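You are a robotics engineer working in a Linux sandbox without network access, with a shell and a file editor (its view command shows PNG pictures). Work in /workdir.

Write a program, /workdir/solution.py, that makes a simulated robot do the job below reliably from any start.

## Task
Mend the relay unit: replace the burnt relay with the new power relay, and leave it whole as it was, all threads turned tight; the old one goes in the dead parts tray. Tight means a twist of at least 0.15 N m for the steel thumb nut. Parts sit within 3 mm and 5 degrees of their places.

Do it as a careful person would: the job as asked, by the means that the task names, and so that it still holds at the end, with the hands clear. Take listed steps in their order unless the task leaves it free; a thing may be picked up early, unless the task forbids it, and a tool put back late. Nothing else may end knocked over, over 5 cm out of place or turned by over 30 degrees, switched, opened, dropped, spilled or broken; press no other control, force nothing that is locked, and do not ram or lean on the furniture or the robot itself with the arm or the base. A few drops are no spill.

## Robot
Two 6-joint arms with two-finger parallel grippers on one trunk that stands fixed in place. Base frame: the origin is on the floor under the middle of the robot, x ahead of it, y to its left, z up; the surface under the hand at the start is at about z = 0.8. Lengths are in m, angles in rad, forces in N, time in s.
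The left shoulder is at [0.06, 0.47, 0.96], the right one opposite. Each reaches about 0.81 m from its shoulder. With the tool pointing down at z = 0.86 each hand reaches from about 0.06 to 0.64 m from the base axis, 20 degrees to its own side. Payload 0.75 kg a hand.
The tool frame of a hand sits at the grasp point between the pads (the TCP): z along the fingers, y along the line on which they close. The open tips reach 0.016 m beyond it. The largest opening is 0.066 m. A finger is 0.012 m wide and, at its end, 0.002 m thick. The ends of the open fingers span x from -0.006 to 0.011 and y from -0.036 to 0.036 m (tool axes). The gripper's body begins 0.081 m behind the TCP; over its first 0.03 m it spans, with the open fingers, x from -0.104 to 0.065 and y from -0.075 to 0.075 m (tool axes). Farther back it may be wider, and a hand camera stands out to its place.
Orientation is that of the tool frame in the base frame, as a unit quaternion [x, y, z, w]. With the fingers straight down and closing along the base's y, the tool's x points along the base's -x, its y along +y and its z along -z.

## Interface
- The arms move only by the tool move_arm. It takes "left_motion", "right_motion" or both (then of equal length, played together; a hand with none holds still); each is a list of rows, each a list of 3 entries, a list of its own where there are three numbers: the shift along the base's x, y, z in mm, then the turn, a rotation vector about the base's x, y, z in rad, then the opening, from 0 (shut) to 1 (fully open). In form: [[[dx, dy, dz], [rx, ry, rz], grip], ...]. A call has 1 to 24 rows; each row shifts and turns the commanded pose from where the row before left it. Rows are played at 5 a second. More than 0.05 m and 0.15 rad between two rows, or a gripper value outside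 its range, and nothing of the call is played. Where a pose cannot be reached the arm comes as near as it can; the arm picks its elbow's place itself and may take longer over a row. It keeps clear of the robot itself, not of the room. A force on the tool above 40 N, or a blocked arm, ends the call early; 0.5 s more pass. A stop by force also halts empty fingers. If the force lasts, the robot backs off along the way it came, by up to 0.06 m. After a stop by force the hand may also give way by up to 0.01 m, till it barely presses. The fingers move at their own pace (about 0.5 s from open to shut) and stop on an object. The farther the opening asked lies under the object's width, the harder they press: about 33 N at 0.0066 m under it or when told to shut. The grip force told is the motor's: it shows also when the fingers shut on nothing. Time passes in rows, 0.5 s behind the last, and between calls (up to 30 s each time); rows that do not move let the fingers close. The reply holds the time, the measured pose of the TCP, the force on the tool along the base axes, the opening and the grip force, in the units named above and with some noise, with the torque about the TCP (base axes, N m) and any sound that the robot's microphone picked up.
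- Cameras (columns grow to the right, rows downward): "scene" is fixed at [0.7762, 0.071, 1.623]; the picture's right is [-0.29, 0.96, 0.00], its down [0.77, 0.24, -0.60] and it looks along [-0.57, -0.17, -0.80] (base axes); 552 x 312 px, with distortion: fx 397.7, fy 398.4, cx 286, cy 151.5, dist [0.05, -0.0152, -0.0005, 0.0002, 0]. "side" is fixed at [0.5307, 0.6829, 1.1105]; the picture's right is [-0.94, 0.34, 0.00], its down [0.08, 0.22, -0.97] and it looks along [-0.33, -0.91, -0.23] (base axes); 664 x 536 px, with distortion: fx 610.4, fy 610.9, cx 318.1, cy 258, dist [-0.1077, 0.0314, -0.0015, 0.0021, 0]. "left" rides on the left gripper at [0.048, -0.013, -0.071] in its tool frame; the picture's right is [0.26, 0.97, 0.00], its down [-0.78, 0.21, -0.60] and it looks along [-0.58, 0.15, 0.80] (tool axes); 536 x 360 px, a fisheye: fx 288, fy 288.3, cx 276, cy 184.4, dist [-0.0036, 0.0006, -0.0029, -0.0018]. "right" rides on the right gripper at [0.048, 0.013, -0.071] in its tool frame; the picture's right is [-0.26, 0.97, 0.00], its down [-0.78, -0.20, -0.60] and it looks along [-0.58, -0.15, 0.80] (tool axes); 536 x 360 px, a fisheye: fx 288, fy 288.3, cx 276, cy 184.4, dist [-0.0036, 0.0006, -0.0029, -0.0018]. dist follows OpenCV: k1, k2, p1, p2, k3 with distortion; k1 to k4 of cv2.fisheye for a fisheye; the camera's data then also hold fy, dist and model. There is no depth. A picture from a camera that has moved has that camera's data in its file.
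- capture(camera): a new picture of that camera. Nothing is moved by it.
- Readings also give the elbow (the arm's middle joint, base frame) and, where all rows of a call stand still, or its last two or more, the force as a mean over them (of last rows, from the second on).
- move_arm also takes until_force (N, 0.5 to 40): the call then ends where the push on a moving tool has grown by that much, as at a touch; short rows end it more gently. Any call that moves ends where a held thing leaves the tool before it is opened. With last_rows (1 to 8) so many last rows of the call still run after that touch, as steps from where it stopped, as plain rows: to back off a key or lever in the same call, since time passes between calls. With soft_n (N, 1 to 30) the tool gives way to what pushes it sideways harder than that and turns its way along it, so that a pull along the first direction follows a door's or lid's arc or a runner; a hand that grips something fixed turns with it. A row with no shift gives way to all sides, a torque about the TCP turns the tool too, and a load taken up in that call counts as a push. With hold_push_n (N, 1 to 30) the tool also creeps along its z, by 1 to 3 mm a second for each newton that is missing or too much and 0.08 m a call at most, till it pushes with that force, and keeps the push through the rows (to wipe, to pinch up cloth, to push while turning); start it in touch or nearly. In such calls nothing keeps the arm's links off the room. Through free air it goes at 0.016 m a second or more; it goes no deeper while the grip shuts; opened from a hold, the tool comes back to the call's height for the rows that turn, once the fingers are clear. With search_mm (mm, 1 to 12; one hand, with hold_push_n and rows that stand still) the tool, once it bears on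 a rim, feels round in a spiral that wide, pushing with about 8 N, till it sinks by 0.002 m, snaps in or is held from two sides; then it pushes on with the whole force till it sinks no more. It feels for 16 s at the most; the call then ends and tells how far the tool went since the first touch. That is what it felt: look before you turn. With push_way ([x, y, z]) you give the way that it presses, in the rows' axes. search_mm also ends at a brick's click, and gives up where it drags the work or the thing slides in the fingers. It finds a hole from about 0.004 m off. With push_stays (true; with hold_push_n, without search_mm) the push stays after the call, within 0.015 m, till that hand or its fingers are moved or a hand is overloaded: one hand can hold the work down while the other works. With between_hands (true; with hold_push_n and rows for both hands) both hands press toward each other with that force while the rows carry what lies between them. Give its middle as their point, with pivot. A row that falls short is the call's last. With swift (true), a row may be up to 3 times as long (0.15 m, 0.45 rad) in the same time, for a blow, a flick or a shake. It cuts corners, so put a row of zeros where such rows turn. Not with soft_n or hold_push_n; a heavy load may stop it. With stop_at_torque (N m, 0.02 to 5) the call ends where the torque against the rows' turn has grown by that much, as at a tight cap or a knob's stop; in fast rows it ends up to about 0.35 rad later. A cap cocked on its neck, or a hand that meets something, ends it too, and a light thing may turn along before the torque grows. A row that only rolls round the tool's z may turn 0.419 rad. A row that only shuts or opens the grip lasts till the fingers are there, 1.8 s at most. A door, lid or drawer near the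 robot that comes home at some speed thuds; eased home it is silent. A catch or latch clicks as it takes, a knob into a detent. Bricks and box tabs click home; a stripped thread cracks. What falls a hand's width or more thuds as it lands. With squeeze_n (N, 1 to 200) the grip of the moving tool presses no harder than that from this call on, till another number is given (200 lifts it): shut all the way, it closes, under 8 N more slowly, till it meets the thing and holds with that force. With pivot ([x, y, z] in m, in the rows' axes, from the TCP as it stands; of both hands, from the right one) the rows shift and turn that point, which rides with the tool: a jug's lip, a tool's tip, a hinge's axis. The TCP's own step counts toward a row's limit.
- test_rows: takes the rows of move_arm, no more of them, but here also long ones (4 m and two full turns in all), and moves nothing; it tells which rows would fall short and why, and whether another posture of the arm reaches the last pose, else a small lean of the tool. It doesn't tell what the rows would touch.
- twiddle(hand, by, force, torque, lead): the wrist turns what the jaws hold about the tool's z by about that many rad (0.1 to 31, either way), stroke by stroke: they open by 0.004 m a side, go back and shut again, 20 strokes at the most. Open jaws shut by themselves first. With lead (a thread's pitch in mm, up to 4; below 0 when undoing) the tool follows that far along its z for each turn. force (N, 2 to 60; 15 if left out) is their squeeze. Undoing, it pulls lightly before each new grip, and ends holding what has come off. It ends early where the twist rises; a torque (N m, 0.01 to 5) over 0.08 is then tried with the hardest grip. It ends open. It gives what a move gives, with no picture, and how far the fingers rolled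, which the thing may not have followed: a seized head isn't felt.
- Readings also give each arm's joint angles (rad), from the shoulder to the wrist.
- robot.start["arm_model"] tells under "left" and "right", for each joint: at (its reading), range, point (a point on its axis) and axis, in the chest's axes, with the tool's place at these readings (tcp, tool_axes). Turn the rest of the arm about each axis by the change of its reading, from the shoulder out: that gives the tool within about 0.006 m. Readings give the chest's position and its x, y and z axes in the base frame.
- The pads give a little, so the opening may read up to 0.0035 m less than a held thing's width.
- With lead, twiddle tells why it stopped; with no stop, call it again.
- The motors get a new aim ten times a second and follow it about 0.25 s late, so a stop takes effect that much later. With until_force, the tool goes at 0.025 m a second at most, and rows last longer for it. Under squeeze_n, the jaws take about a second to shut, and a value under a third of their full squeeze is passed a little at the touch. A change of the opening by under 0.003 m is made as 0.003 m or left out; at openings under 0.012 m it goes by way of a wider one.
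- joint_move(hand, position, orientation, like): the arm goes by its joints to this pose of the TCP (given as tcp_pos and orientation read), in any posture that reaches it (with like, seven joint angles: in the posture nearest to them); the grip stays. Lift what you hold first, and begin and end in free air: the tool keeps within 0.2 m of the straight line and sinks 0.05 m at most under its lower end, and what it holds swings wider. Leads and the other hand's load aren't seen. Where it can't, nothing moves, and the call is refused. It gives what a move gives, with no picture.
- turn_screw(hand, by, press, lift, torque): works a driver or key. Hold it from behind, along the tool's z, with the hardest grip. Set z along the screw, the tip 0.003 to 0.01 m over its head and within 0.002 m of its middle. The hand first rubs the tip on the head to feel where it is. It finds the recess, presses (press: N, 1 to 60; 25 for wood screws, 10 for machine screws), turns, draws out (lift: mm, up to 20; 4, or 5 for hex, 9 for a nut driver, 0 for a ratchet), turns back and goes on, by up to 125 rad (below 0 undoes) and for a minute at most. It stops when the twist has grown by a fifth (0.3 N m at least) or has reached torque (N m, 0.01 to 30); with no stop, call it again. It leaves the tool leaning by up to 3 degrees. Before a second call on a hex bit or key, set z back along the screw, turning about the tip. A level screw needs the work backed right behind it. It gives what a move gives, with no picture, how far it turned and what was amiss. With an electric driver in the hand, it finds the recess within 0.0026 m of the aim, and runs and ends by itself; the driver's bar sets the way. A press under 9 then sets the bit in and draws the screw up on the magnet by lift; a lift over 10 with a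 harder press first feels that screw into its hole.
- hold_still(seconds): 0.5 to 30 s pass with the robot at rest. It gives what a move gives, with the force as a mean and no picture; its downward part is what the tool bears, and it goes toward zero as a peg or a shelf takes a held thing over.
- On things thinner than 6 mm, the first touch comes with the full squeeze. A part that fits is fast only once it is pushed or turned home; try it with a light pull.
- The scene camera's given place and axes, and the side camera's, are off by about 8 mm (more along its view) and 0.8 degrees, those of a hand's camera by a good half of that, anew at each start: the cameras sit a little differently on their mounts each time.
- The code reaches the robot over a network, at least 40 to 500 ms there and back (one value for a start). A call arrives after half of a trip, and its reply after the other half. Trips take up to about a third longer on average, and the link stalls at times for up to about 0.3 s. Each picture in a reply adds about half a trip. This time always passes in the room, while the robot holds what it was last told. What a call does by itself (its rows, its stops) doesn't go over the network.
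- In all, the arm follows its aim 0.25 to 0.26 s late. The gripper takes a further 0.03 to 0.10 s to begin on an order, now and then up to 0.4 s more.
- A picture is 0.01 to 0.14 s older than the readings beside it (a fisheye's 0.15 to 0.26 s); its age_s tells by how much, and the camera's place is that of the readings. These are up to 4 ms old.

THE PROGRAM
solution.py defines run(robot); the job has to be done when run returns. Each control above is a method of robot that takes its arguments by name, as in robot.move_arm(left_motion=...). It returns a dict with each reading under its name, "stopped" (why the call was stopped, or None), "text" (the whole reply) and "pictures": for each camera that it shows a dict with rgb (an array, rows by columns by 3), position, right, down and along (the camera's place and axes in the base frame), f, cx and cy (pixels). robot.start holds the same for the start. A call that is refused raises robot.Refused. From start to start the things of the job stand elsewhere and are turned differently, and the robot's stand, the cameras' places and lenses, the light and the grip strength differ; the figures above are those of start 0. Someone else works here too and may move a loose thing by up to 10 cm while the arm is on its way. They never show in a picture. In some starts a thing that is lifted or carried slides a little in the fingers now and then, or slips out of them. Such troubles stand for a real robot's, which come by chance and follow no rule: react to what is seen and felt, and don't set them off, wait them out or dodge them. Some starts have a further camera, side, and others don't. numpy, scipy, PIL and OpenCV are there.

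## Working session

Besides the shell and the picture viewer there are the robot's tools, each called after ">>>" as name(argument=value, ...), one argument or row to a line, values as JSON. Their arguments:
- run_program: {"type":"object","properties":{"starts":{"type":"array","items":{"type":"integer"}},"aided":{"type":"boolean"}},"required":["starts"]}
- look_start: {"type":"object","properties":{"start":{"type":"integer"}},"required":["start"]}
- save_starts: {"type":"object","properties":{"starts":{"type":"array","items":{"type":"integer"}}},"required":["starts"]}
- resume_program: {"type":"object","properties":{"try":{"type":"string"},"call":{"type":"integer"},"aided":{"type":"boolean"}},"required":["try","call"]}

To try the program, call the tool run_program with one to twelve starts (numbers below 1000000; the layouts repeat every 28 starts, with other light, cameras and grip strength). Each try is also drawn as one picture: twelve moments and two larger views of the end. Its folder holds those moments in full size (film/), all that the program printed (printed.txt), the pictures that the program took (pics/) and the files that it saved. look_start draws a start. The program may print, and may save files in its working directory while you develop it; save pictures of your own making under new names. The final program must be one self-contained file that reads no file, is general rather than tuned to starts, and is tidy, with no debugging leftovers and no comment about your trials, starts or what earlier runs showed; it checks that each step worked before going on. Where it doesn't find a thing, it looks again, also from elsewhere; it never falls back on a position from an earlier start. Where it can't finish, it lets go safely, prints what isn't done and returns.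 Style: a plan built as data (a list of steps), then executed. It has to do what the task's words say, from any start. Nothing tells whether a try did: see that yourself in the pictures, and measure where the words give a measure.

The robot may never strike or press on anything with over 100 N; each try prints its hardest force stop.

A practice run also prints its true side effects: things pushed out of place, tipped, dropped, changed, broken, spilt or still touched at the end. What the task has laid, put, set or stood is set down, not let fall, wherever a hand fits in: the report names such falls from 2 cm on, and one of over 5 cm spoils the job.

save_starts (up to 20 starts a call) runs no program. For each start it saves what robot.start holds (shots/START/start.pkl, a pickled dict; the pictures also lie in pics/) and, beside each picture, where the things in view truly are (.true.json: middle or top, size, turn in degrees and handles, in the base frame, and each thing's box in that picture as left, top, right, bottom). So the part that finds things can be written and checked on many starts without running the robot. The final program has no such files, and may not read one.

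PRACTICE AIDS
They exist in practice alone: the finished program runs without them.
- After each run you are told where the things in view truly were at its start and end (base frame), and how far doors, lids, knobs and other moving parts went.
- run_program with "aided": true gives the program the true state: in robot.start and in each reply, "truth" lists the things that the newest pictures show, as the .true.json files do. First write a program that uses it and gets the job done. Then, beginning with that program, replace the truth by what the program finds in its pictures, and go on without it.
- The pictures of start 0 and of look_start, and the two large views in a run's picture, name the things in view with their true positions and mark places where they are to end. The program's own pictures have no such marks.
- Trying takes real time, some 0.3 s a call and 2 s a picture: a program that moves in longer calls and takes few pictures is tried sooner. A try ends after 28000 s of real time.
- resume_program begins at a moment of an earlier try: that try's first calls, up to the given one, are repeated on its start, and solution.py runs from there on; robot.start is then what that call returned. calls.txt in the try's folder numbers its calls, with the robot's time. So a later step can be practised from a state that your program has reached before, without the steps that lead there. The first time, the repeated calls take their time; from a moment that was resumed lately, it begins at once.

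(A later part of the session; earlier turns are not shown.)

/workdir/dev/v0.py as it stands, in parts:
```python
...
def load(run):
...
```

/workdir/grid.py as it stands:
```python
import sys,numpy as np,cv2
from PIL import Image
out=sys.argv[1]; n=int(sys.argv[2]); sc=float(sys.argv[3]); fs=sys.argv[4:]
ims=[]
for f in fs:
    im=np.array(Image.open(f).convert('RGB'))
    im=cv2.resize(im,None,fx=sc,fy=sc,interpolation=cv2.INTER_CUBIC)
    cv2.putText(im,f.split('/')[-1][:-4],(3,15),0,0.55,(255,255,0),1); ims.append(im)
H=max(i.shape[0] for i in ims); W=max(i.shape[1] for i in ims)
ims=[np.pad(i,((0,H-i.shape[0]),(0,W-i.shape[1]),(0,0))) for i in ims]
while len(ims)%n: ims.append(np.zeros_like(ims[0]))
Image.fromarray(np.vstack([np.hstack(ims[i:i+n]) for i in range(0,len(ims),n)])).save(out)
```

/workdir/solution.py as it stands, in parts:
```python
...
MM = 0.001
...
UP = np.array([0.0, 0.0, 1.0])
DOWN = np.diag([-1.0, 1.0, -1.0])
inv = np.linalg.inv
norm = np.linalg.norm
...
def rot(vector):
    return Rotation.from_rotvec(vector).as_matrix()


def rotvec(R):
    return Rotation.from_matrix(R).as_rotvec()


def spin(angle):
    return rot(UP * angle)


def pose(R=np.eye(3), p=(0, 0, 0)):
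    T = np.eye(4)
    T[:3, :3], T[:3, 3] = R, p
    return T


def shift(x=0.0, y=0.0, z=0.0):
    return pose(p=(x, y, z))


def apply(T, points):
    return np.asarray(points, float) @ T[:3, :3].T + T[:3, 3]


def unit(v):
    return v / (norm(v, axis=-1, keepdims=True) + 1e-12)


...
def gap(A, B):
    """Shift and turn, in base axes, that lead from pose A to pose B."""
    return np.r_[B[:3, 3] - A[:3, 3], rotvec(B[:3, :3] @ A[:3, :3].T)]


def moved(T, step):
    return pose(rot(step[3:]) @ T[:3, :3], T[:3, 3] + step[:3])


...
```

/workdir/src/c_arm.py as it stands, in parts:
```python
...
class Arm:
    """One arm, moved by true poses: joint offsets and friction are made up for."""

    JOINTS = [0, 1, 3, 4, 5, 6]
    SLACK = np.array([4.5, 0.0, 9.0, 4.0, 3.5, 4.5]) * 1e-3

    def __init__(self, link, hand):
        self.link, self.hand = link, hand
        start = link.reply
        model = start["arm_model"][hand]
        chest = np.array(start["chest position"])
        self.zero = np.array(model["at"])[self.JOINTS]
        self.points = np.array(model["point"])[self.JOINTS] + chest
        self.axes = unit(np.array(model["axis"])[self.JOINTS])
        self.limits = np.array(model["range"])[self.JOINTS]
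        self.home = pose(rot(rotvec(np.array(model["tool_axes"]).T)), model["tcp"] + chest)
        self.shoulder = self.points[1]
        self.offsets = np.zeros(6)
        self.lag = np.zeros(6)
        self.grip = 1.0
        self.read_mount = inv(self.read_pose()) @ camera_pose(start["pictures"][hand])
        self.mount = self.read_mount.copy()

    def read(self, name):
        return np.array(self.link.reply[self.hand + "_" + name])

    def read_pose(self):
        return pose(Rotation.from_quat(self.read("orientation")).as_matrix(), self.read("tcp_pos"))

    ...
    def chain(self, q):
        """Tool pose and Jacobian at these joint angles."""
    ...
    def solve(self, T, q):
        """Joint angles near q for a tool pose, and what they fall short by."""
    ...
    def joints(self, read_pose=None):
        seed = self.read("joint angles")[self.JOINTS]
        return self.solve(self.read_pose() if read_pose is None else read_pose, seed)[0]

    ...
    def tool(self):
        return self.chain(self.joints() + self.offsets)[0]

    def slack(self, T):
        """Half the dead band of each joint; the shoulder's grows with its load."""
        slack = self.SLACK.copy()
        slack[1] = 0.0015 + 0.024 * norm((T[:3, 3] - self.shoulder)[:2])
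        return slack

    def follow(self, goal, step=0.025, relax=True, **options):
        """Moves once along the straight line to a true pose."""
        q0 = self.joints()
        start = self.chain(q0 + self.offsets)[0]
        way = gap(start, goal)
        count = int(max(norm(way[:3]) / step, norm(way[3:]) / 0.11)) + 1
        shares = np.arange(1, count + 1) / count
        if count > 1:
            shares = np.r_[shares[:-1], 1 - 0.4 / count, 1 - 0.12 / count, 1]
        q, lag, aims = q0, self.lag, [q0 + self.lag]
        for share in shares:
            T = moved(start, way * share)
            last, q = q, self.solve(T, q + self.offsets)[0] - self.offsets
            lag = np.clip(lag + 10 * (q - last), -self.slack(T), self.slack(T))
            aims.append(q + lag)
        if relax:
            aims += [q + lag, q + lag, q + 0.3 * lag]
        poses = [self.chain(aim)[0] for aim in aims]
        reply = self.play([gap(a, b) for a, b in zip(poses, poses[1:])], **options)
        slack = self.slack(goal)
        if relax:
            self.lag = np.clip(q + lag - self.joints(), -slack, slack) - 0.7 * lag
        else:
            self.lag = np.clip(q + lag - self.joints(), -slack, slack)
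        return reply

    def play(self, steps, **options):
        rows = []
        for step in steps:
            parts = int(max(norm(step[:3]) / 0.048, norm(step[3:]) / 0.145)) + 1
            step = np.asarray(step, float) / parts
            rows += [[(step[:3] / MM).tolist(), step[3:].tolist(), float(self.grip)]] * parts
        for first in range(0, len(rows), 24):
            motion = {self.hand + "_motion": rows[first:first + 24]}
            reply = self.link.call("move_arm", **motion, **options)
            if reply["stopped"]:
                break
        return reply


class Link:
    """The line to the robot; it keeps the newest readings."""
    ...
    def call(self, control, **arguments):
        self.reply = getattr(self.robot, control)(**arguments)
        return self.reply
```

```bash
cd /workdir; cat > src/b_vision.py <<'E'

# ---------------------------------------------------------------- pictures

def camera_pose(data):
    axes = np.array([data["right"], data["down"], data["along"]]).T
    return pose(rot(rotvec(axes)), data["position"])


class Picture:
    """A picture with its lens; `pose` is the camera's place in the base frame."""

    def __init__(self, data):
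        self.rgb = data["rgb"]
        self.size = np.array(self.rgb.shape[1::-1])
        self.focal = np.array([data["f"], data.get("fy", data["f"])])
        self.centre = np.array([data["cx"], data["cy"]])
        self.dist = np.array(data.get("dist", np.zeros(5)), float)
        self.fisheye = data.get("model") == "fisheye"
        self.smooth = cv2.GaussianBlur(self.rgb.astype(np.float32), (0, 0), 0.6)
        self.pose = camera_pose(data)
        self.hidden = np.zeros(self.rgb.shape[:2], bool)

    def project(self, points):
        """Pixels of points given in the camera's frame."""
        k, xy, z = self.dist, points[..., :2], points[..., 2:]
        if self.fisheye:
            r = norm(xy, axis=-1, keepdims=True) + 1e-12
            t = np.minimum(np.arctan2(r, z), 1.45)
            s = t * t
            flat = xy / r * t * (1 + s * (k[0] + s * (k[1] + s * (k[2] + s * k[3]))))
        else:
            flat = np.clip(xy / np.maximum(z, 1e-3), -1.2, 1.2)
            s = (flat * flat).sum(-1, keepdims=True)
            skew = 2 * (flat @ k[[3, 2]])[..., None]
            flat = flat * (1 + s * (k[0] + s * (k[1] + s * k[4])) + skew) + s * k[[3, 2]]
        return flat * self.focal + self.centre

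    def pixels(self, points):
        """Pixels of points given in the base frame."""
        return self.project(apply(inv(self.pose), points))

    def rays(self, pixels):
        """Directions of pixels, in the camera's frame."""
        flat = ((np.reshape(pixels, (-1, 2)) - self.centre) / self.focal)[:, None]
        lens = cv2.fisheye if self.fisheye else cv2
        flat = lens.undistortPoints(flat, np.eye(3), self.dist)[:, 0]
        return unit(np.c_[flat, np.ones(len(flat))])

    def on_level(self, pixels, z):
        """Where these pixels meet the level plane at height z."""
        rays, eye = self.rays(pixels) @ self.pose[:3, :3].T, self.pose[:3, 3]
        return eye + rays * (z - eye[2]) / np.minimum(rays[:, 2:], -0.02)

    def inside(self, pixels, margin=4):
        ok = ((pixels > margin) & (pixels < self.size - 1 - margin)).all(-1)
        return ok & ~self.pick(self.hidden, pixels)

    def pick(self, image, pixels):
        index = np.clip(np.rint(pixels).astype(int), 0, self.size - 1)
        return image[index[..., 1], index[..., 0]]

    def colours(self, pixels):
        where = [pixels[..., 1], pixels[..., 0]]
        return np.stack([map_coordinates(self.smooth[..., c], where, order=1, mode="nearest")
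                         for c in range(3)], -1)

    def edges(self, pixels, normals, reach):
        """Offset and strength of the likeliest edge along each normal."""
        offsets = np.arange(-reach - 1, reach + 1.01, 0.5)
        lines = pixels[:, None] + normals[:, None] * offsets[:, None]
        across = (normals[:, ::-1] * [-1, 1])[:, None]
        profile = sum(self.colours(lines + across * a) for a in (-1, 0, 1)) / 3
        slope = norm(profile[:, 2:] - profile[:, :-2], axis=2)
        before, here, after, offsets = slope[:, :-2], slope[:, 1:-1], slope[:, 2:], offsets[2:-2]
        merit = np.sqrt(here) * np.exp(-0.5 * (offsets / (0.8 * reach)) ** 2)
        merit *= (here >= before) & (here >= after)
        best = np.arange(len(pixels)), merit.argmax(1)
        bend = np.minimum(before[best] - 2 * here[best] + after[best], -1e-6)
        fine = np.clip(0.25 * (before[best] - after[best]) / bend, -0.5, 0.5)
        return offsets[best[1]] + fine, here[best] * (merit[best] > 0)

    def silhouette(self, points):
        """Mask of the convex body with these outline points (camera frame)."""
        mask = np.zeros(self.rgb.shape[:2], np.uint8)
        hull = cv2.convexHull(np.rint(self.project(points)).astype(np.int32))
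        return cv2.fillConvexPoly(mask, hull, 1)

    def tint(self, name):
        """Mask of the pixels of one of the job's colours."""
        r, g, b = cv2.GaussianBlur(self.smooth, (0, 0), 0.8).transpose(2, 0, 1) + 3
        if name == "green":
            return (g > 1.04 * r) & (g > 1.08 * b) & (g > 25)
        raise KeyError(name)


def grown(mask, radius):
    disc = cv2.getStructuringElement(cv2.MORPH_ELLIPSE, (2 * radius + 1,) * 2)
    return cv2.dilate(mask.astype(np.uint8), disc) > 0


# ---------------------------------------------------------------- shapes

class Shape:
    """Edge points and convex solids of a thing, in its own frame; drawn in mm."""

    def __init__(self, step=3.0):
        self.step = step
        self.points, self.ways, self.solids = np.zeros((0, 3)), np.zeros((0, 3)), []

    def add(self, points, ways):
        self.points = np.vstack([self.points, points * MM])
        self.ways = np.vstack([self.ways, unit(ways)])
        return self

    def line(self, a, b):
        a, way = np.array(a, float), np.subtract(b, a)
        trim = min(1 / norm(way), 0.25)
        shares = np.linspace(trim, 1 - trim, max(2, int(norm(way) / self.step)))[:, None]
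        return self.add(a + shares * way, way + 0 * shares)

    def loop(self, corners):
        for i, corner in enumerate(corners):
            self.line(corners[i - 1], corner)
        return self

    def rect(self, x0, x1, y0, y1, z):
        return self.loop([(x0, y0, z), (x1, y0, z), (x1, y1, z), (x0, y1, z)])

    def ring(self, x, y, z, radius):
        count = max(12, int(2 * np.pi * radius / min(self.step, 2)))
        a = np.linspace(0, 2 * np.pi, count, endpoint=False)
        spokes = np.c_[np.cos(a), np.sin(a), 0 * a]
        return self.add([x, y, z] + radius * spokes, np.cross(UP, spokes))

    def block(self, x0, x1, y0, y1, z0, z1):
        limits = np.array([x1, y1, z1, -x0, -y0, -z0]) * MM
        self.solids.append((np.vstack([np.eye(3), -np.eye(3)]), limits))
        return self

    def drum(self, x, y, z0, z1, radius):
        a = np.linspace(0, 2 * np.pi, 16, endpoint=False)
        spokes = np.c_[np.cos(a), np.sin(a), 0 * a]
        limits = np.r_[spokes[:, :2] @ [x, y] + radius, z1, -z0] * MM
        self.solids.append((np.vstack([spokes, UP, -UP]), limits))
        return self

    def box(self, x0, x1, y0, y1, z0, z1):
        for x in (x0, x1):
            for y in (y0, y1):
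                self.line((x, y, z0), (x, y, z1))
        self.rect(x0, x1, y0, y1, z0).rect(x0, x1, y0, y1, z1)
        return self.block(x0, x1, y0, y1, z0, z1)

    def seen_from(self, eye):
        seen = np.ones(len(self.points), bool)
        for normals, limits in self.solids:
            room = limits - 0.4 * MM - self.points @ normals.T
            pace = (eye - self.points) @ normals.T
            share = room / np.where(np.abs(pace) < 1e-12, 1e-12, pace)
            enter, leave = np.where(pace < 0, share, 0), np.where(pace >= 0, share, 1)
            seen &= np.maximum(enter.max(1), 0) >= np.minimum(leave.min(1), 1)
        return seen


def outline(picture, shape, T):
    """Visible edge points of a shape at pose T (camera frame): index, pixel, normal."""
    points = apply(T, shape.points)
    pixels = picture.project(points)
    along = picture.project(points + shape.ways @ T[:3, :3].T * 1e-4) - pixels
    seen = np.flatnonzero(shape.seen_from(inv(T)[:3, 3]) & picture.inside(pixels))
    return seen, pixels[seen], unit(along[seen, ::-1] * [1, -1])


class Fit:
    """A shape's pose fitted to the edges in one or more pictures.

    `views` pairs each picture with its camera's pose in the frame of `guess`;
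    `spread` tells how far the guess may be off: shifts, then turns, in the shape's axes.
    """

    def __init__(self, shape, views, guess, spread, reaches=(8, 5, 3, 2, 2)):
        self.pose, self.score, self.count = guess, 0.0, 0
        middle = shift(*shape.points.mean(0))
        prior = 0.25 / np.square(spread)
        for reach in reaches:
            marks = []
            for picture, camera in views:
                seen, pixels, normals = outline(picture, shape, inv(camera) @ self.pose)
                offsets, strength = picture.edges(pixels, normals, reach)
                marks.append((picture, inv(camera), shape.points[seen], normals,
                              pixels + normals * offsets[:, None], np.clip(strength / 8 - 0.4, 0, 1)))
            trust = np.concatenate([mark[5] for mark in marks])
            if len(trust) < 8:
                return
            for turn in range(4):
                misses, J = map(np.concatenate, zip(*[self.misses(middle, *m[:5]) for m in marks]))
                weights = trust / (1 + (misses / max(0.45 * reach * 0.7 ** turn, 0.5)) ** 2) ** 2
                off = gap(np.eye(4), inv(guess @ middle) @ self.pose @ middle)
                self.information = J.T @ (J * weights[:, None]) + np.diag(prior)
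                step = -np.linalg.solve(self.information, J.T @ (weights * misses) + prior * off)
                self.pose = self.pose @ middle @ moved(np.eye(4), step) @ inv(middle)
        self.good = (np.abs(misses) < 1) & (trust > 0.3)
        self.score, self.count = self.good.mean(), self.good.sum()

    def misses(self, middle, picture, to_camera, points, normals, marks):
        T = to_camera @ self.pose
        seen = apply(T, points)
        pixels = picture.project(seen)
        slopes = np.stack([((picture.project(seen + axis * 1e-5) - pixels) * normals).sum(1) / 1e-5
                           for axis in T[:3, :3].T], 1)
        J = np.c_[slopes, np.cross(points - middle[:3, 3], slopes)]
        return ((pixels - marks) * normals).sum(1), J


def finger_edges(width):
    """The sharp edges of both fingers that the hand's camera sees, in the tool frame."""
    shape = Shape(2.0)
    for side in (-1, 1):
        y, flip = side * width / MM / 2, np.array([1, side, 1])
        near, far = np.array([9.13, y, 16.1]), np.array([-1.37, y, 15.9])
        shape.line(near, far)
        shape.line(near, near + 27 * flip * [0.174, 0.513, -1])
        shape.line(far, far + 37 * flip * [-0.353, 0.096, -1])
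    return shape


def finger_mask(picture, mount, width, margin):
    """The pixels that the fingers cover."""
    mask = 0
    for side in (-1, 1):
        rings = [[(x, side * (y + width / MM / 2), z) for x in xs for y in ys] for xs, ys, z in (
            ((-2, 9.5), (0, 2), 16), ((-17, 17), (0, 22), -25), ((-33, 25), (0, 45), -66))]
        for corners in (rings[0] + rings[1], rings[1] + rings[2]):
            corners = np.array(corners) * MM
            shares = np.linspace(0, 1, 6)[:, None, None, None]
            hull = (corners[:, None] * shares + corners * (1 - shares)).reshape(-1, 3)
            mask = mask | picture.silhouette(apply(inv(mount), hull))
    return grown(mask, margin)


def find_mount(shots, mount):
    """Where the camera sits on its hand, from the fingers in its pictures."""
    shapes = [finger_edges(shot.width) for shot in shots]
    for span, step, blur in ((18, 2.0, 3.0), (3, 0.75, 1.2)):
        ticks = np.arange(-span, span + 0.01, step) * MM
        tries = np.stack(np.meshgrid(ticks, ticks, ticks), -1).reshape(-1, 3)
        merit = 0
        for shot, shape in zip(shots, shapes):
            grey = np.log(cv2.GaussianBlur(shot.smooth.mean(2), (0, 0), blur) + 15)
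            slopes = np.dstack([cv2.Sobel(grey, cv2.CV_32F, 1, 0), cv2.Sobel(grey, cv2.CV_32F, 0, 1)])
            seen, _, normals = outline(shot, shape, inv(mount))
            points = apply(inv(mount), shape.points[seen[::2]]) - (tries @ mount[:3, :3])[:, None]
            across = (shot.pick(slopes, shot.project(points)) * normals[::2]).sum(-1)
            merit = merit + np.minimum(np.abs(across) * blur, 1.5).sum(1)
        mount = shift(*tries[merit.argmax()]) @ mount
    views = [(shot, mount) for shot in shots]
    fit = Fit(shapes[0], views, np.eye(4), [0.003] * 3 + [0.003] * 3, (4, 3, 2, 2))
    return inv(fit.pose) @ mount, fit.score


STUDS = [(-70, 12), (70, 12)]


def cover_shape(nuts):
    """The cover on its base, with a nut on each of these studs."""
    shape = Shape().box(-90, 90, -60, 60, 24, 85).rect(-22, 22, -50, -38, 85.2)
    shape.block(-22, 22, -6, 6, 85, 105).block(-90, 90, -60, 60, 0, 25)
    for x, y in nuts:
        shape.ring(x, y, 99.9, 11.6).ring(x, y, 99.9, 3.2).drum(x, y, 85, 100, 11.6)
    return shape


def align_cover(picture, T):
    """Shifts a rough pose of the cover (camera frame) onto the green in the picture."""
    green = np.where(picture.hidden, 0, picture.tint("green") * 2 - 1).astype(np.float32)[::2, ::2]
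    hull, best = Shape(10).box(-90, 90, -60, 60, 24, 85).points, (-np.inf,)
    for scale in (0.92, 0.96, 1, 1.04, 1.08):
        for turn in (-0.14, -0.07, 0, 0.07, 0.14):
            guess = pose(T[:3, :3] @ spin(turn), T[:3, 3] * scale)
            mask = np.zeros(np.add(green.shape, 80), np.uint8)
            corners = np.rint(picture.project(apply(guess, hull)) / 2 + 40).astype(np.int32)
            cv2.fillConvexPoly(mask, cv2.convexHull(corners), 1)
            match = cv2.matchTemplate(mask.astype(np.float32), green, cv2.TM_CCORR)
            _, merit, _, place = cv2.minMaxLoc(match)
            if merit > best[0]:
                best = merit, guess, 80 - 2 * np.array(place)
    _, guess, pixels = best
    middle = apply(guess, [0, 0, 0.085])
    ray = picture.rays(picture.project(middle) + pixels)[0]
    return pose(rot(np.cross(unit(middle), ray))) @ guess

E
python3 - <<'E'
s=open('/workdir/src/c_arm.py').read()
a=s.index('    def follow(');b=s.index('    def play(')
s=s[:a]+'''    def follow(self, goal, step=0.025, **options):
        """Moves once along the straight line to a true pose."""
        q = self.joints()
        start = self.chain(q + self.offsets)[0]
        way = gap(start, goal)
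        count = int(max(norm(way[:3]) / step, norm(way[3:]) / 0.11)) + 1
        lag, aims = self.lag, [q + self.lag]
        for share in np.arange(1, count + 1) / count:
            T = moved(start, way * share)
            last, q = q, self.solve(T, q + self.offsets)[0] - self.offsets
            lag = np.clip(lag + 10 * (q - last), -self.slack(T), self.slack(T))
            aims.append(q + lag)
        poses = [self.chain(aim)[0] for aim in aims]
        steps = [gap(a, b) for a, b in zip(poses, poses[1:])]
        steps[-1:] = [steps[-1] * 0.65, steps[-1] * 0.35] if count > 1 else steps[-1:]
        reply = self.play(steps + [np.zeros(6)], **options)
        self.lag = np.clip(q + lag - self.joints(), -self.slack(goal), self.slack(goal))
        return reply

    def slide(self, way, step=0.025, **options):
        """Shifts the tool without a turn of its aim, which is the steadier kind of move."""
        q = self.joints()
        T, J = self.chain(q + self.offsets)
        slack, to_joints = self.slack(T), inv(J)[:, :3]
        count = int(norm(way) / step) + 1
        aims = np.outer(np.arange(1, count + 1) / count, way)
        wanted = aims.copy()
        for _ in range(200):
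            lags = self.lag + aims @ to_joints.T
            aims += 0.3 * (wanted - (lags - np.clip(lags, -slack, slack)) @ J[:3].T)
        steps = np.diff(np.vstack([np.zeros(3), aims, aims[-1]]), axis=0)
        reply = self.play(np.c_[steps, 0 * steps], **options)
        self.lag = np.clip(lags[-1] - (self.joints() - q), -slack, slack)
        return reply

    def go(self, goal, within=0.004, **options):
        """Moves to a true pose and corrects until the tool is that near to it."""
        self.follow(goal, **options)
        for _ in range(2):
            if within < 0.004 and norm(gap(self.tool, goal)[3:]) > 0.012:
                self.follow(goal)
        return self.settle(goal[:3, 3], within)

    def settle(self, point, within):
        for _ in range(10):
            way = point - self.tool[:3, 3]
            if norm(way * [1, 1, 0.5]) < within:
                break
            self.slide(way)
        return norm(point - self.tool[:3, 3])

    def set_grip(self, width, **options):
        self.grip = float(np.clip(width / 0.066, 0, 1))
        return self.play(np.zeros((2, 6)), **options)

    def shoot(self, masked=True):
        """A picture of the hand's camera, with its true place and the fingers masked."""
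        shot = Picture(self.link.robot.capture(camera=self.hand)["pictures"][self.hand])
        shot.joints = self.joints(shot.pose @ inv(self.read_mount))
        shot.width = self.width
        return self.place(shot) if masked else shot

    def place(self, shot):
        shot.pose = self.chain(shot.joints + self.offsets)[0] @ self.mount
        shot.hidden = finger_mask(shot, self.mount, shot.width, 4)
        return shot

'''+s[b:]
s=s.replace('SLACK = np.array([4.5, 0.0, 9.0, 4.0, 3.5, 4.5]) * 1e-3','SLACK = np.array([4.0, 0.0, 8.0, 3.6, 3.2, 4.0]) * 1e-3').replace('0.0015 + 0.024 *','0.0013 + 0.0215 *')
open('/workdir/src/c_arm.py','w').write(s)
E
cat > src/d_cal.py <<'E'

def calibrate(arm, sightings, anchor, anchor_spread):
    """Fits the joint offsets and the camera's turn to sightings of the standing unit.

    A sighting is (joint readings, the unit's pose in the camera's frame).
    Returns the unit's pose.
    """
    mount, tips, top = arm.mount, shift(0.004, 0, 0.008), shift(z=0.07)

    def unpack(x):
        return (x[:6], tips @ moved(np.eye(4), x[6:12]) @ inv(tips) @ mount,
                anchor @ pose(spin(x[14]), [x[12], x[13], 0]))

    def misses(x):
        offsets, new_mount, place = unpack(x)
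        rows = [gap(place @ top, arm.chain(q + offsets)[0] @ new_mount @ seen @ top)
                / ([0.0007] * 3 + [0.004] * 3) for q, seen in sightings]
        spread = [0.04, 0.015, 0.015, 0.06, 0.03, 0.05] + [0.0003] * 3 + [0.005] * 3
        return np.r_[np.ravel(rows), x / (spread + anchor_spread)]

    x = np.r_[arm.offsets, np.zeros(9)]
    result = least_squares(misses, x, loss="soft_l1", x_scale=0.01, max_nfev=25)
    arm.offsets, arm.mount, place = unpack(result.x)
    return place, np.abs(result.fun[:-15]).reshape(-1, 6).max(1)

E
cat > dev/dbg.py <<'E'

# ---- development helpers
import pickle,os
np.set_printoptions(precision=2, suppress=True, linewidth=200)
_f=open('log.txt','a')
def P(*a): print(*a,file=_f); _f.flush()
def draw(pic,shape,T,sc=2,gam=0.7,im=None,col=(0,255,255)):
    if im is None: im=cv2.resize((255*(pic.rgb/255.)**gam).astype(np.uint8),None,fx=sc,fy=sc,interpolation=cv2.INTER_CUBIC)
    if shape is not None:
        for u in outline(pic,shape,T)[1]: cv2.circle(im,tuple(np.round(((u+0.5)*sc-0.5)*16).astype(int).tolist()),14,col,-1,cv2.LINE_AA,4)
    return im
def save(name,im): cv2.imwrite(name+'.png',np.ascontiguousarray(im[...,::-1]))
def things(r,name): return [t for t in r['truth'] if t['name']==name and 'centre' in t]
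def show(A,tag=''):
    r=A.link.reply; h=A.hand
    P(tag,'t',r['time'],'p',A.tool[:3,3]*1000,'F',r[h+'_force'],'T',r[h+'_wrist_torque'],'w',r[h+'_gripper_width'],r[h+'_grip_force'],'roll',r[h+'_joint angles'][6],r['stopped'],extra(r))
def extra(r):
    return [l for l in r['text'].split('\n') if not l.startswith(('time:','left_','right_','chest ','left joints','right joints'))]
def keep(name,**k): pickle.dump(k,open(name+'.pkl','wb'))
def armstate(A): return {k:v for k,v in A.__dict__.items() if k!='link'}
def restore(L,d):
    A=Arm.__new__(Arm); A.__dict__.update(d); A.link=L; return A
E
cat > dev/e4.py <<'E'
def survey(A,U):
    A.grip=0.6; shots=[]
    for dx,dy,z,roll,lean in((-0.06,0,0.99,0,0),(-0.05,0,0.96,1.2,0),(-0.05,0,0.97,-1.2,0),(-0.09,0,1.0,0.3,0.3),(-0.02,0,0.98,-0.5,-0.25),(-0.03,0,0.95,0,0)):
        R=spin(roll); G=pose(R@rot([0,lean,0])@DOWN,np.r_[U[:2,3],z]+R@[dx,dy,0])
        A.follow(G); A.link.call('hold_still',seconds=0.5); shots.append(A.shoot(False))
    A.mount,score=find_mount(shots,A.mount); P('mount',gap(A.read_mount,A.mount)*1000,score)
    shape=cover_shape(STUDS); S=[]
    for i,s in enumerate(shots):
        A.place(s); f=Fit(shape,[(s,np.eye(4))],align_cover(s,inv(s.pose)@U),[0.02]*3+[0.2]*3,(10,6,4,2.5,2)); P(i,f.score,f.count)
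        im=draw(s,shape,f.pose,1); im[s.hidden]//=2; save('cal%d'%i,im)
        if f.score>0.6: S.append((s.joints,f.pose))
    U,res=calibrate(A,S,U,[0.001,0.001,0.02]); P('cal',np.degrees(A.offsets),gap(A.read_mount,A.mount)*1000,res)
    return U
def see_cover(A,U,nuts,tag):
    A.link.call('hold_still',seconds=0.5); s=A.shoot(); shape=cover_shape(nuts)
    f=Fit(shape,[(s,s.pose)],U,[0.003]*3+[0.004,0.004,0.02]); P(tag,'cover',gap(U,f.pose)*1000,f.score,f.count)
    save(tag,draw(s,shape,inv(s.pose)@f.pose)); return f.pose
def nuts(robot):
    return [(t['centre'],t['yaw'],t['tilt']) for t in things(robot.capture(camera='scene'),'steel thumb nut')]
def run(robot):
    L=Link(robot); A=Arm(L,'right'); B=Arm(L,'left')
    u=things(robot.start,'relay unit')[0]; U=pose(spin(np.radians(u['yaw'])),u['centre'][:2]+[0.8])
    B.follow(pose(DOWN,[0.25,0.4,1.08]))
    U=survey(A,U)
    n=apply(U,[0.07,0.012,0]); G=pose(DOWN,n+UP*0.125); A.grip=0.6
    A.go(G,0.002); U=see_cover(A,U,STUDS,'n1'); n=apply(U,[0.07,0.012,0.1])
    P(A.go(pose(DOWN,n+UP*0.004),0.0005)); show(A,'at nut'); U=see_cover(A,U,STUDS,'n2')
    keep('s1',A=armstate(A),B=armstate(B),U=U)
    for i in range(6):
        L.call('twiddle',hand='right',by=-12,force=15,lead=-1); show(A,'tw'); P(nuts(robot)); robot.capture(camera='right')
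        if 'come off' in L.reply['text'] or L.reply['right_grip_force']>3: break
    A.grip=0 if L.reply['right_grip_force']>3 else 0.6
    A.slide(UP*0.04); show(A,'up'); robot.capture(camera='right'); robot.capture(camera='side')
E
cat > mk.sh <<'E'
#!/bin/bash
cd /workdir; cat src/[a-y]_*.py dev/dbg.py "$@" > solution.py; python3 -m py_compile solution.py
E
chmod +x mk.sh; ./mk.sh dev/e4.py
```

```text
(no output)
```

>>> run_program(
  starts=[15],
  aided=true,
)

```text
start 15: the program ran to its end; ended at 377 s after 48 calls; force stops 0; side effects: ru nut is still touched; picture: runs/013_start15/film.png
truly, at the start (base frame, m): relay unit middle [0.322, -0.112, 0.849], turned -100.0 degrees; unit cover middle [0.322, -0.112, 0.864], turned -100.0 degrees; power relay middle [0.36, -0.317, 0.833], turned -83.0 degrees; steel thumb nut middle [0.346, -0.046, 0.892], turned -100.0 degrees; steel thumb nut middle [0.321, -0.183, 0.892], turned -100.0 degrees; dead parts tray top [0.37, 0.101, 0.804], turned -103.0 degrees; dead parts tray middle [0.37, 0.101, 0.812], turned -103.0 degrees; relay holder middle [0.358, -0.318, 0.814], turned -83.0 degrees; jumper board middle [0.567, -0.033, 0.811], turned -73.0 degrees; edge connector adapter middle [0.55, -0.099, 0.804], turned -95.0 degrees; chip tester power switch middle [0.567, 0.294, 0.845], slid to 0.0 (shut 0.0, open 0.012); tin signal modulator middle [0.578, -0.243, 0.813], turned -98.0 degrees; 20-pin memory chip marked 006 middle [0.554, -0.15, 0.805], turned -102.0 degrees; printer port bracket middle [0.627, -0.022, 0.813], turned -82.0 degrees; clear relay middle [0.598, -0.108, 0.812], turned -83.0 degrees; 20-pin memory chip marked 005 middle [0.564, -0.151, 0.805],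 turned -112.0 degrees
truly, at the end (base frame, m): relay unit middle [0.317, -0.11, 0.857], turned -104.0 degrees; unit cover middle [0.317, -0.108, 0.872], turned -104.0 degrees; power relay middle [0.36, -0.317, 0.833], turned -83.0 degrees; steel thumb nut middle [0.347, -0.041, 0.893], turned -104.0 degrees; steel thumb nut middle [0.312, -0.176, 0.908], turned 92.0 degrees; dead parts tray top [0.37, 0.101, 0.804], turned -103.0 degrees; relay holder middle [0.358, -0.318, 0.814], turned -83.0 degrees; glue flake middle [0.521, -0.267, 0.802], turned -70.0 degrees; 20-pin memory chip marked 006 middle [0.554, -0.15, 0.805], turned -102.0 degrees; edge connector adapter middle [0.55, -0.099, 0.804], turned -95.0 degrees; 20-pin memory chip marked 005 middle [0.564, -0.151, 0.805], turned -112.0 degrees; 16-pin memory chip middle [0.578, -0.154, 0.805], turned -98.0 degrees; tin signal modulator middle [0.578, -0.243, 0.813], turned -98.0 degrees; dead parts tray middle [0.37, 0.101, 0.812], turned -103.0 degrees; red wire middle [0.581, -0.267, 0.803]; jumper board middle [0.567, -0.033, 0.811], turned -73.0 degrees
truly, parts that move: chip tester power switch slides from 0 (shut) to 12 (open) mm: 0 at the start, 0 to 0 on the way, 0 at the end; chip tester test key slides from 0 (shut) to 2 (open) mm: -0 at the start, -0 to -0 on the way, -0 at the end
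```

```bash
cd /workdir; cat runs/013_start15/log.txt; ls runs/013_start15 runs/013_start15/pics | grep -v json | tr '\n' ' '
```

```text
mount [ 1.48 -0.1  -3.59  0.74 -0.84  4.63] 0.9444444444444444
0 0.9212598425196851 234
1 0.9550561797752809 255
2 0.9195804195804196 263
3 0.9647887323943662 137
4 0.708171206225681 182
5 0.9846743295019157 257
cal [-0.16 -0.66  0.58  1.52 -1.66  4.44] [ 1.77  0.1  -3.39  3.04 -3.39  5.06] [0.27 0.66 0.77 0.78 5.68 0.67]
n1 cover [ 0.52  0.37  0.59  3.81  0.03 -3.11] 0.8682170542635659 112
0.0002926246489382853
at nut t 43.1 p [ 322.3  -182.27  904.39] F [3.9, 2.9, -1.4] T [0.1, -0.04, 0.07] w 0.04 0.0 roll 0.749 None []
n2 cover [-0.2  -0.29 -0.17 -5.1   1.93 -0.97] 0.9107142857142857 102
tw t 120.7 p [ 324.96 -180.08  903.81] F [0.6, 0.3, 0.6] T [0.01, -0.06, -0.04] w 0.0659 0.1 roll -3.06 None ['fingers rolled: -2.775', 'strokes: 5']
[([0.346, -0.046, 0.892], -100.0, 0), ([0.321, -0.184, 0.893], 57.0, 0)]
tw t 198.7 p [ 326.82 -183.58  902.41] F [1.5, 0.1, 0.6] T [-0.08, 0.06, 0.04] w 0.0656 0.1 roll -2.361 None ['fingers rolled: -0.628', 'strokes: 3']
[([0.346, -0.046, 0.892], -100.0, 0), ([0.321, -0.183, 0.893], 92.0, 0)]
tw t 280.3 p [ 325.11 -180.99  908.78] F [1.1, 0.4, 2.3] T [0.01, 0.03, -0.07] w 0.0659 0.1 roll -3.056 None ['fingers rolled: -0.035', 'strokes: 3']
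[([0.346, -0.046, 0.892], -100.0, 0), ([0.321, -0.184, 0.893], 94.0, 0)]
tw t 350.4 p [ 328.85 -184.5   903.36] F [1.3, -1.5, 4.5] T [0.08, -0.04, -0.09] w 0.0656 0.0 roll -3.056 None ['fingers rolled: -0.017', 'strokes: 2']
[([0.346, -0.046, 0.892], -100.0, 0), ([0.321, -0.184, 0.893], 95.0, 0)]
tw t 375.3 p [ 323.99 -180.61  902.95] F [1.2, -1.1, 0.1] T [0.23, 0.05, -0.06] w 0.0224 15.9 roll -3.056 the arm has no room for the strokes ['fingers rolled: -0.052', 'strokes: 3', 'stopped: the arm has no room for the strokes']
[([0.346, -0.046, 0.892], -100.0, 0), ([0.321, -0.184, 0.893], 95.0, 0)]
up t 376.8 p [ 314.8  -172.85  918.58] F [-3.3, -0.8, -19.6] T [0.17, -0.08, -0.02] w 0.0221 31.9 roll -3.06 None ['right hand out of reach, approached as far as the arm can: row 2 (row 2: joint 6 at its end (1 is at the shoulder); short by 0.01 m and 0.017 rad)']
runs/013_start15: cal0.png cal1.png cal2.png cal3.png cal4.png cal5.png calls.txt film film.png log.txt n1.png n2.png pics printed.txt s1.pkl solution.py  runs/013_start15/pics: 000_left.png 000_right.png 000_scene.png 000_side.png 005_right.png 009_right.png 013_right.png 017_right.png 021_right.png 024_right.png 028_right.png 037_right.png 040_scene.png 041_right.png 044_scene.png 045_right.png 048_scene.png 049_right.png 052_scene.png 053_right.png 056_scene.png 057_right.png 059_right.png 060_side.png 
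```

```bash
cd /workdir; cd runs/013_start15; tail -24 calls.txt | cut -c1-160; python3 ../../grid.py ../../v/a.png 3 1 cal0.png cal1.png cal4.png pics/037_right.png pics/041_right.png pics/045_right.png; python3 - <<'E'
import pickle
E
```

```text
25 40.0 s move_arm
26 41.1 s move_arm
27 42.1 s move_arm
28 43.1 s move_arm
29 44.3 s hold_still
30 44.4 s capture
31 120.7 s twiddle
32 120.9 s capture
33 121.1 s capture
34 198.7 s twiddle
35 198.9 s capture
36 199.1 s capture
37 280.3 s twiddle
38 280.4 s capture
39 280.6 s capture
40 350.4 s twiddle
41 350.5 s capture
42 350.7 s capture
43 375.3 s twiddle
44 375.5 s capture
45 375.7 s capture
46 376.8 s move_arm
47 376.9 s capture
48 377.1 s capture
```

View /workdir/v/a.png

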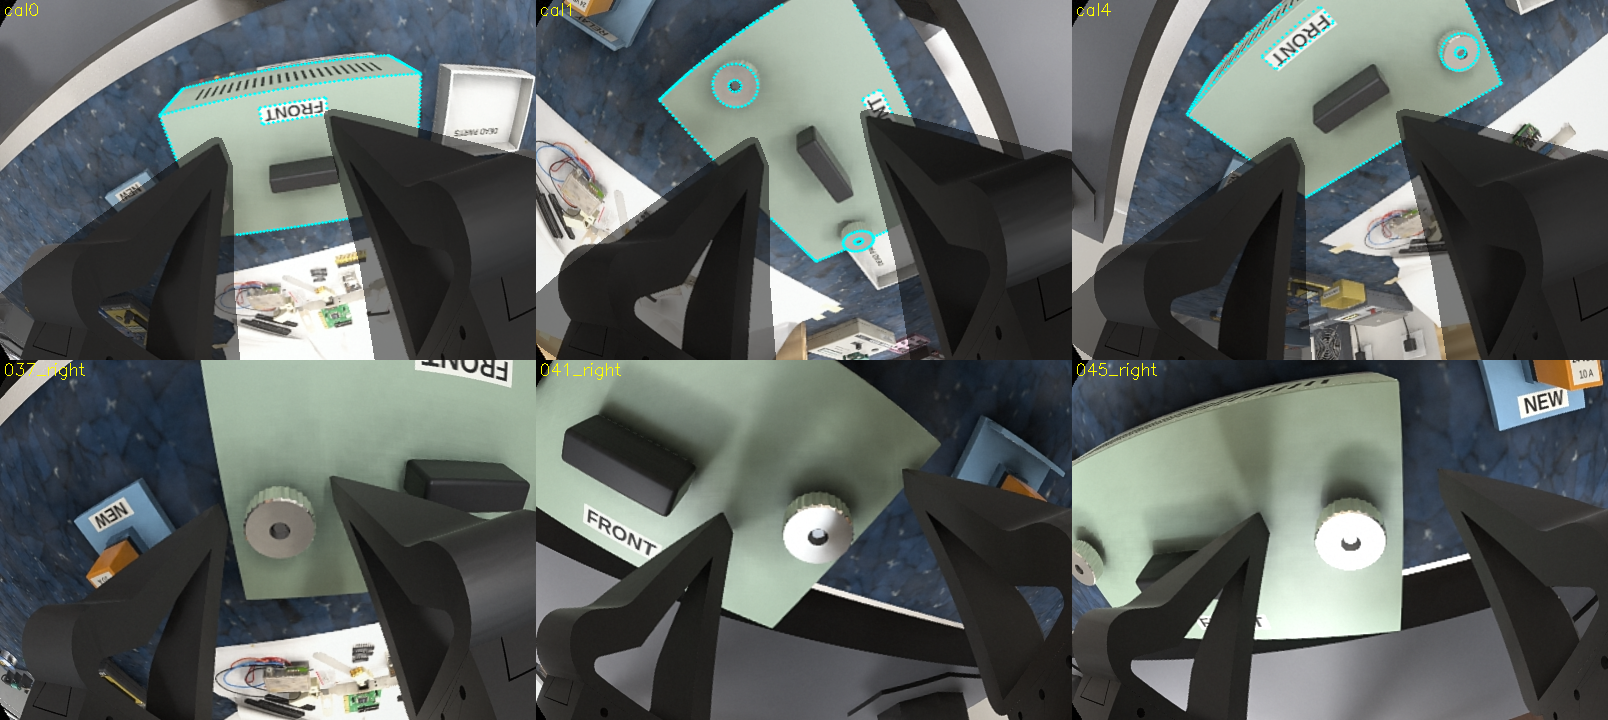

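View /workdir/runs/013_start15/film.png

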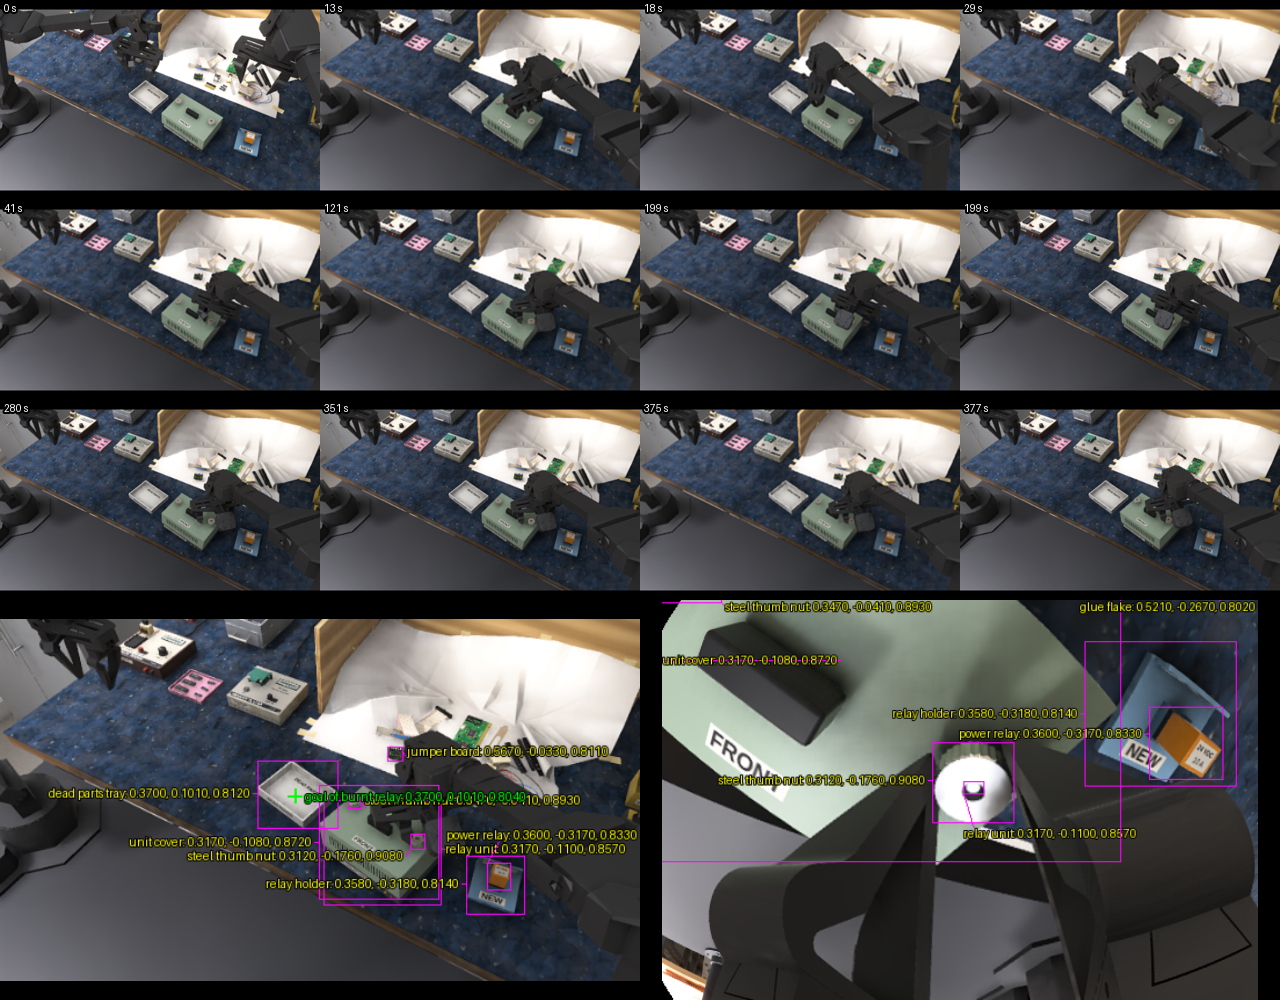

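```bash
cd /workdir; cat > dev/e5.py <<'E'
def nuts(robot):
    r=robot.capture(camera='right')
    return [(t['centre'],t['yaw'],t['tilt']) for t in things(r,'steel thumb nut')+things(r,'relay unit')]
def roll(A,angle,rise=0.0,pace=0.4,**o):
    n=int(abs(angle)/pace)+1; z=A.read_pose()[:3,2]
    rows=[[(UP*rise/n/MM).tolist(),(z*angle/n).tolist(),float(A.grip)]]*n
    return A.link.call('move_arm',**{A.hand+'_motion':rows},**o)
def run(robot):
    d=pickle.load(open('/workdir/runs/013_start15/s1.pkl','rb')); L=Link(robot); A=restore(L,d['A']); U=d['U']
    n=apply(U,[0.07,0.012,0.1]); z=0.903
    for i in range(8):
        A.set_grip(0.034); roll(A,2.7-A.joints()[5]); P('tilt',A.tool[:2,2]*1000,'err',(A.tool[:3,3]-n)*1000)
        A.settle(np.r_[n[:2],z],0.0006); show(A,'ready')
        A.set_grip(0.0); show(A,'shut')
        try: roll(A,-5.4,0.001)
        except robot.Refused as e: P(e); roll(A,-2.7,0.0005,0.14); roll(A,-2.7,0.0005,0.14)
        show(A,'turned'); P(nuts(robot)); z0=A.tool[2,3]
        A.slide(UP*0.003); show(A,'pull'); z+=0.001
        if A.tool[2,3]-z0>0.0022: P('free?'); P(nuts(robot))
        A.slide(UP*(z0-A.tool[2,3]))
E
./mk.sh dev/e5.py
```

```text
(no output)
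```

>>> resume_program(
  try="013_start15",
  call=29,
  aided=true,
)

```text
start 15: the program ran to its end; ended at 176 s after 95 calls; force stops 0; side effects: ru nut is still touched; picture: runs/014_start15/film.png
truly, at the start (base frame, m): relay unit middle [0.322, -0.112, 0.849], turned -100.0 degrees; unit cover middle [0.322, -0.112, 0.864], turned -100.0 degrees; power relay middle [0.36, -0.317, 0.833], turned -83.0 degrees; steel thumb nut middle [0.346, -0.046, 0.892], turned -100.0 degrees; steel thumb nut middle [0.321, -0.183, 0.892], turned -100.0 degrees; dead parts tray top [0.37, 0.101, 0.804], turned -103.0 degrees; dead parts tray middle [0.37, 0.101, 0.812], turned -103.0 degrees; relay holder middle [0.358, -0.318, 0.814], turned -83.0 degrees; jumper board middle [0.567, -0.033, 0.811], turned -73.0 degrees; edge connector adapter middle [0.55, -0.099, 0.804], turned -95.0 degrees; chip tester power switch middle [0.567, 0.294, 0.845], slid to 0.0 (shut 0.0, open 0.012); tin signal modulator middle [0.578, -0.243, 0.813], turned -98.0 degrees; 20-pin memory chip marked 006 middle [0.554, -0.15, 0.805], turned -102.0 degrees; printer port bracket middle [0.627, -0.022, 0.813], turned -82.0 degrees; clear relay middle [0.598, -0.108, 0.812], turned -83.0 degrees; 20-pin memory chip marked 005 middle [0.564, -0.151, 0.805], turned -112.0 degrees
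truly, at the end (base frame, m): relay unit middle [0.321, -0.12, 0.849], turned -100.0 degrees; unit cover middle [0.321, -0.12, 0.864], turned -100.0 degrees; power relay middle [0.36, -0.317, 0.833], turned -83.0 degrees; steel thumb nut middle [0.345, -0.052, 0.892], turned -100.0 degrees; steel thumb nut middle [0.321, -0.191, 0.898], turned -27.0 degrees; dead parts tray top [0.37, 0.101, 0.804], turned -103.0 degrees; relay holder middle [0.358, -0.318, 0.814], turned -83.0 degrees; 20-pin memory chip marked 006 middle [0.554, -0.15, 0.805], turned -102.0 degrees; 20-pin memory chip marked 005 middle [0.564, -0.151, 0.805], turned -112.0 degrees; edge connector adapter middle [0.55, -0.099, 0.804], turned -95.0 degrees; 16-pin memory chip middle [0.578, -0.154, 0.805], turned -98.0 degrees; tin signal modulator middle [0.578, -0.243, 0.813], turned -98.0 degrees; red wire middle [0.581, -0.267, 0.803]; orange wire middle [0.589, -0.266, 0.805]; slot cover middle [0.597, -0.178, 0.805], turned -59.0 degrees; blue wire middle [0.59, -0.281, 0.804]
truly, parts that move: chip tester power switch slides from 0 (shut) to 12 (open) mm: 0 at the start, 0 to 0 on the way, 0 at the end; chip tester test key slides from 0 (shut) to 2 (open) mm: -0 at the start, -0 to -0 on the way, -0 at the end
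```

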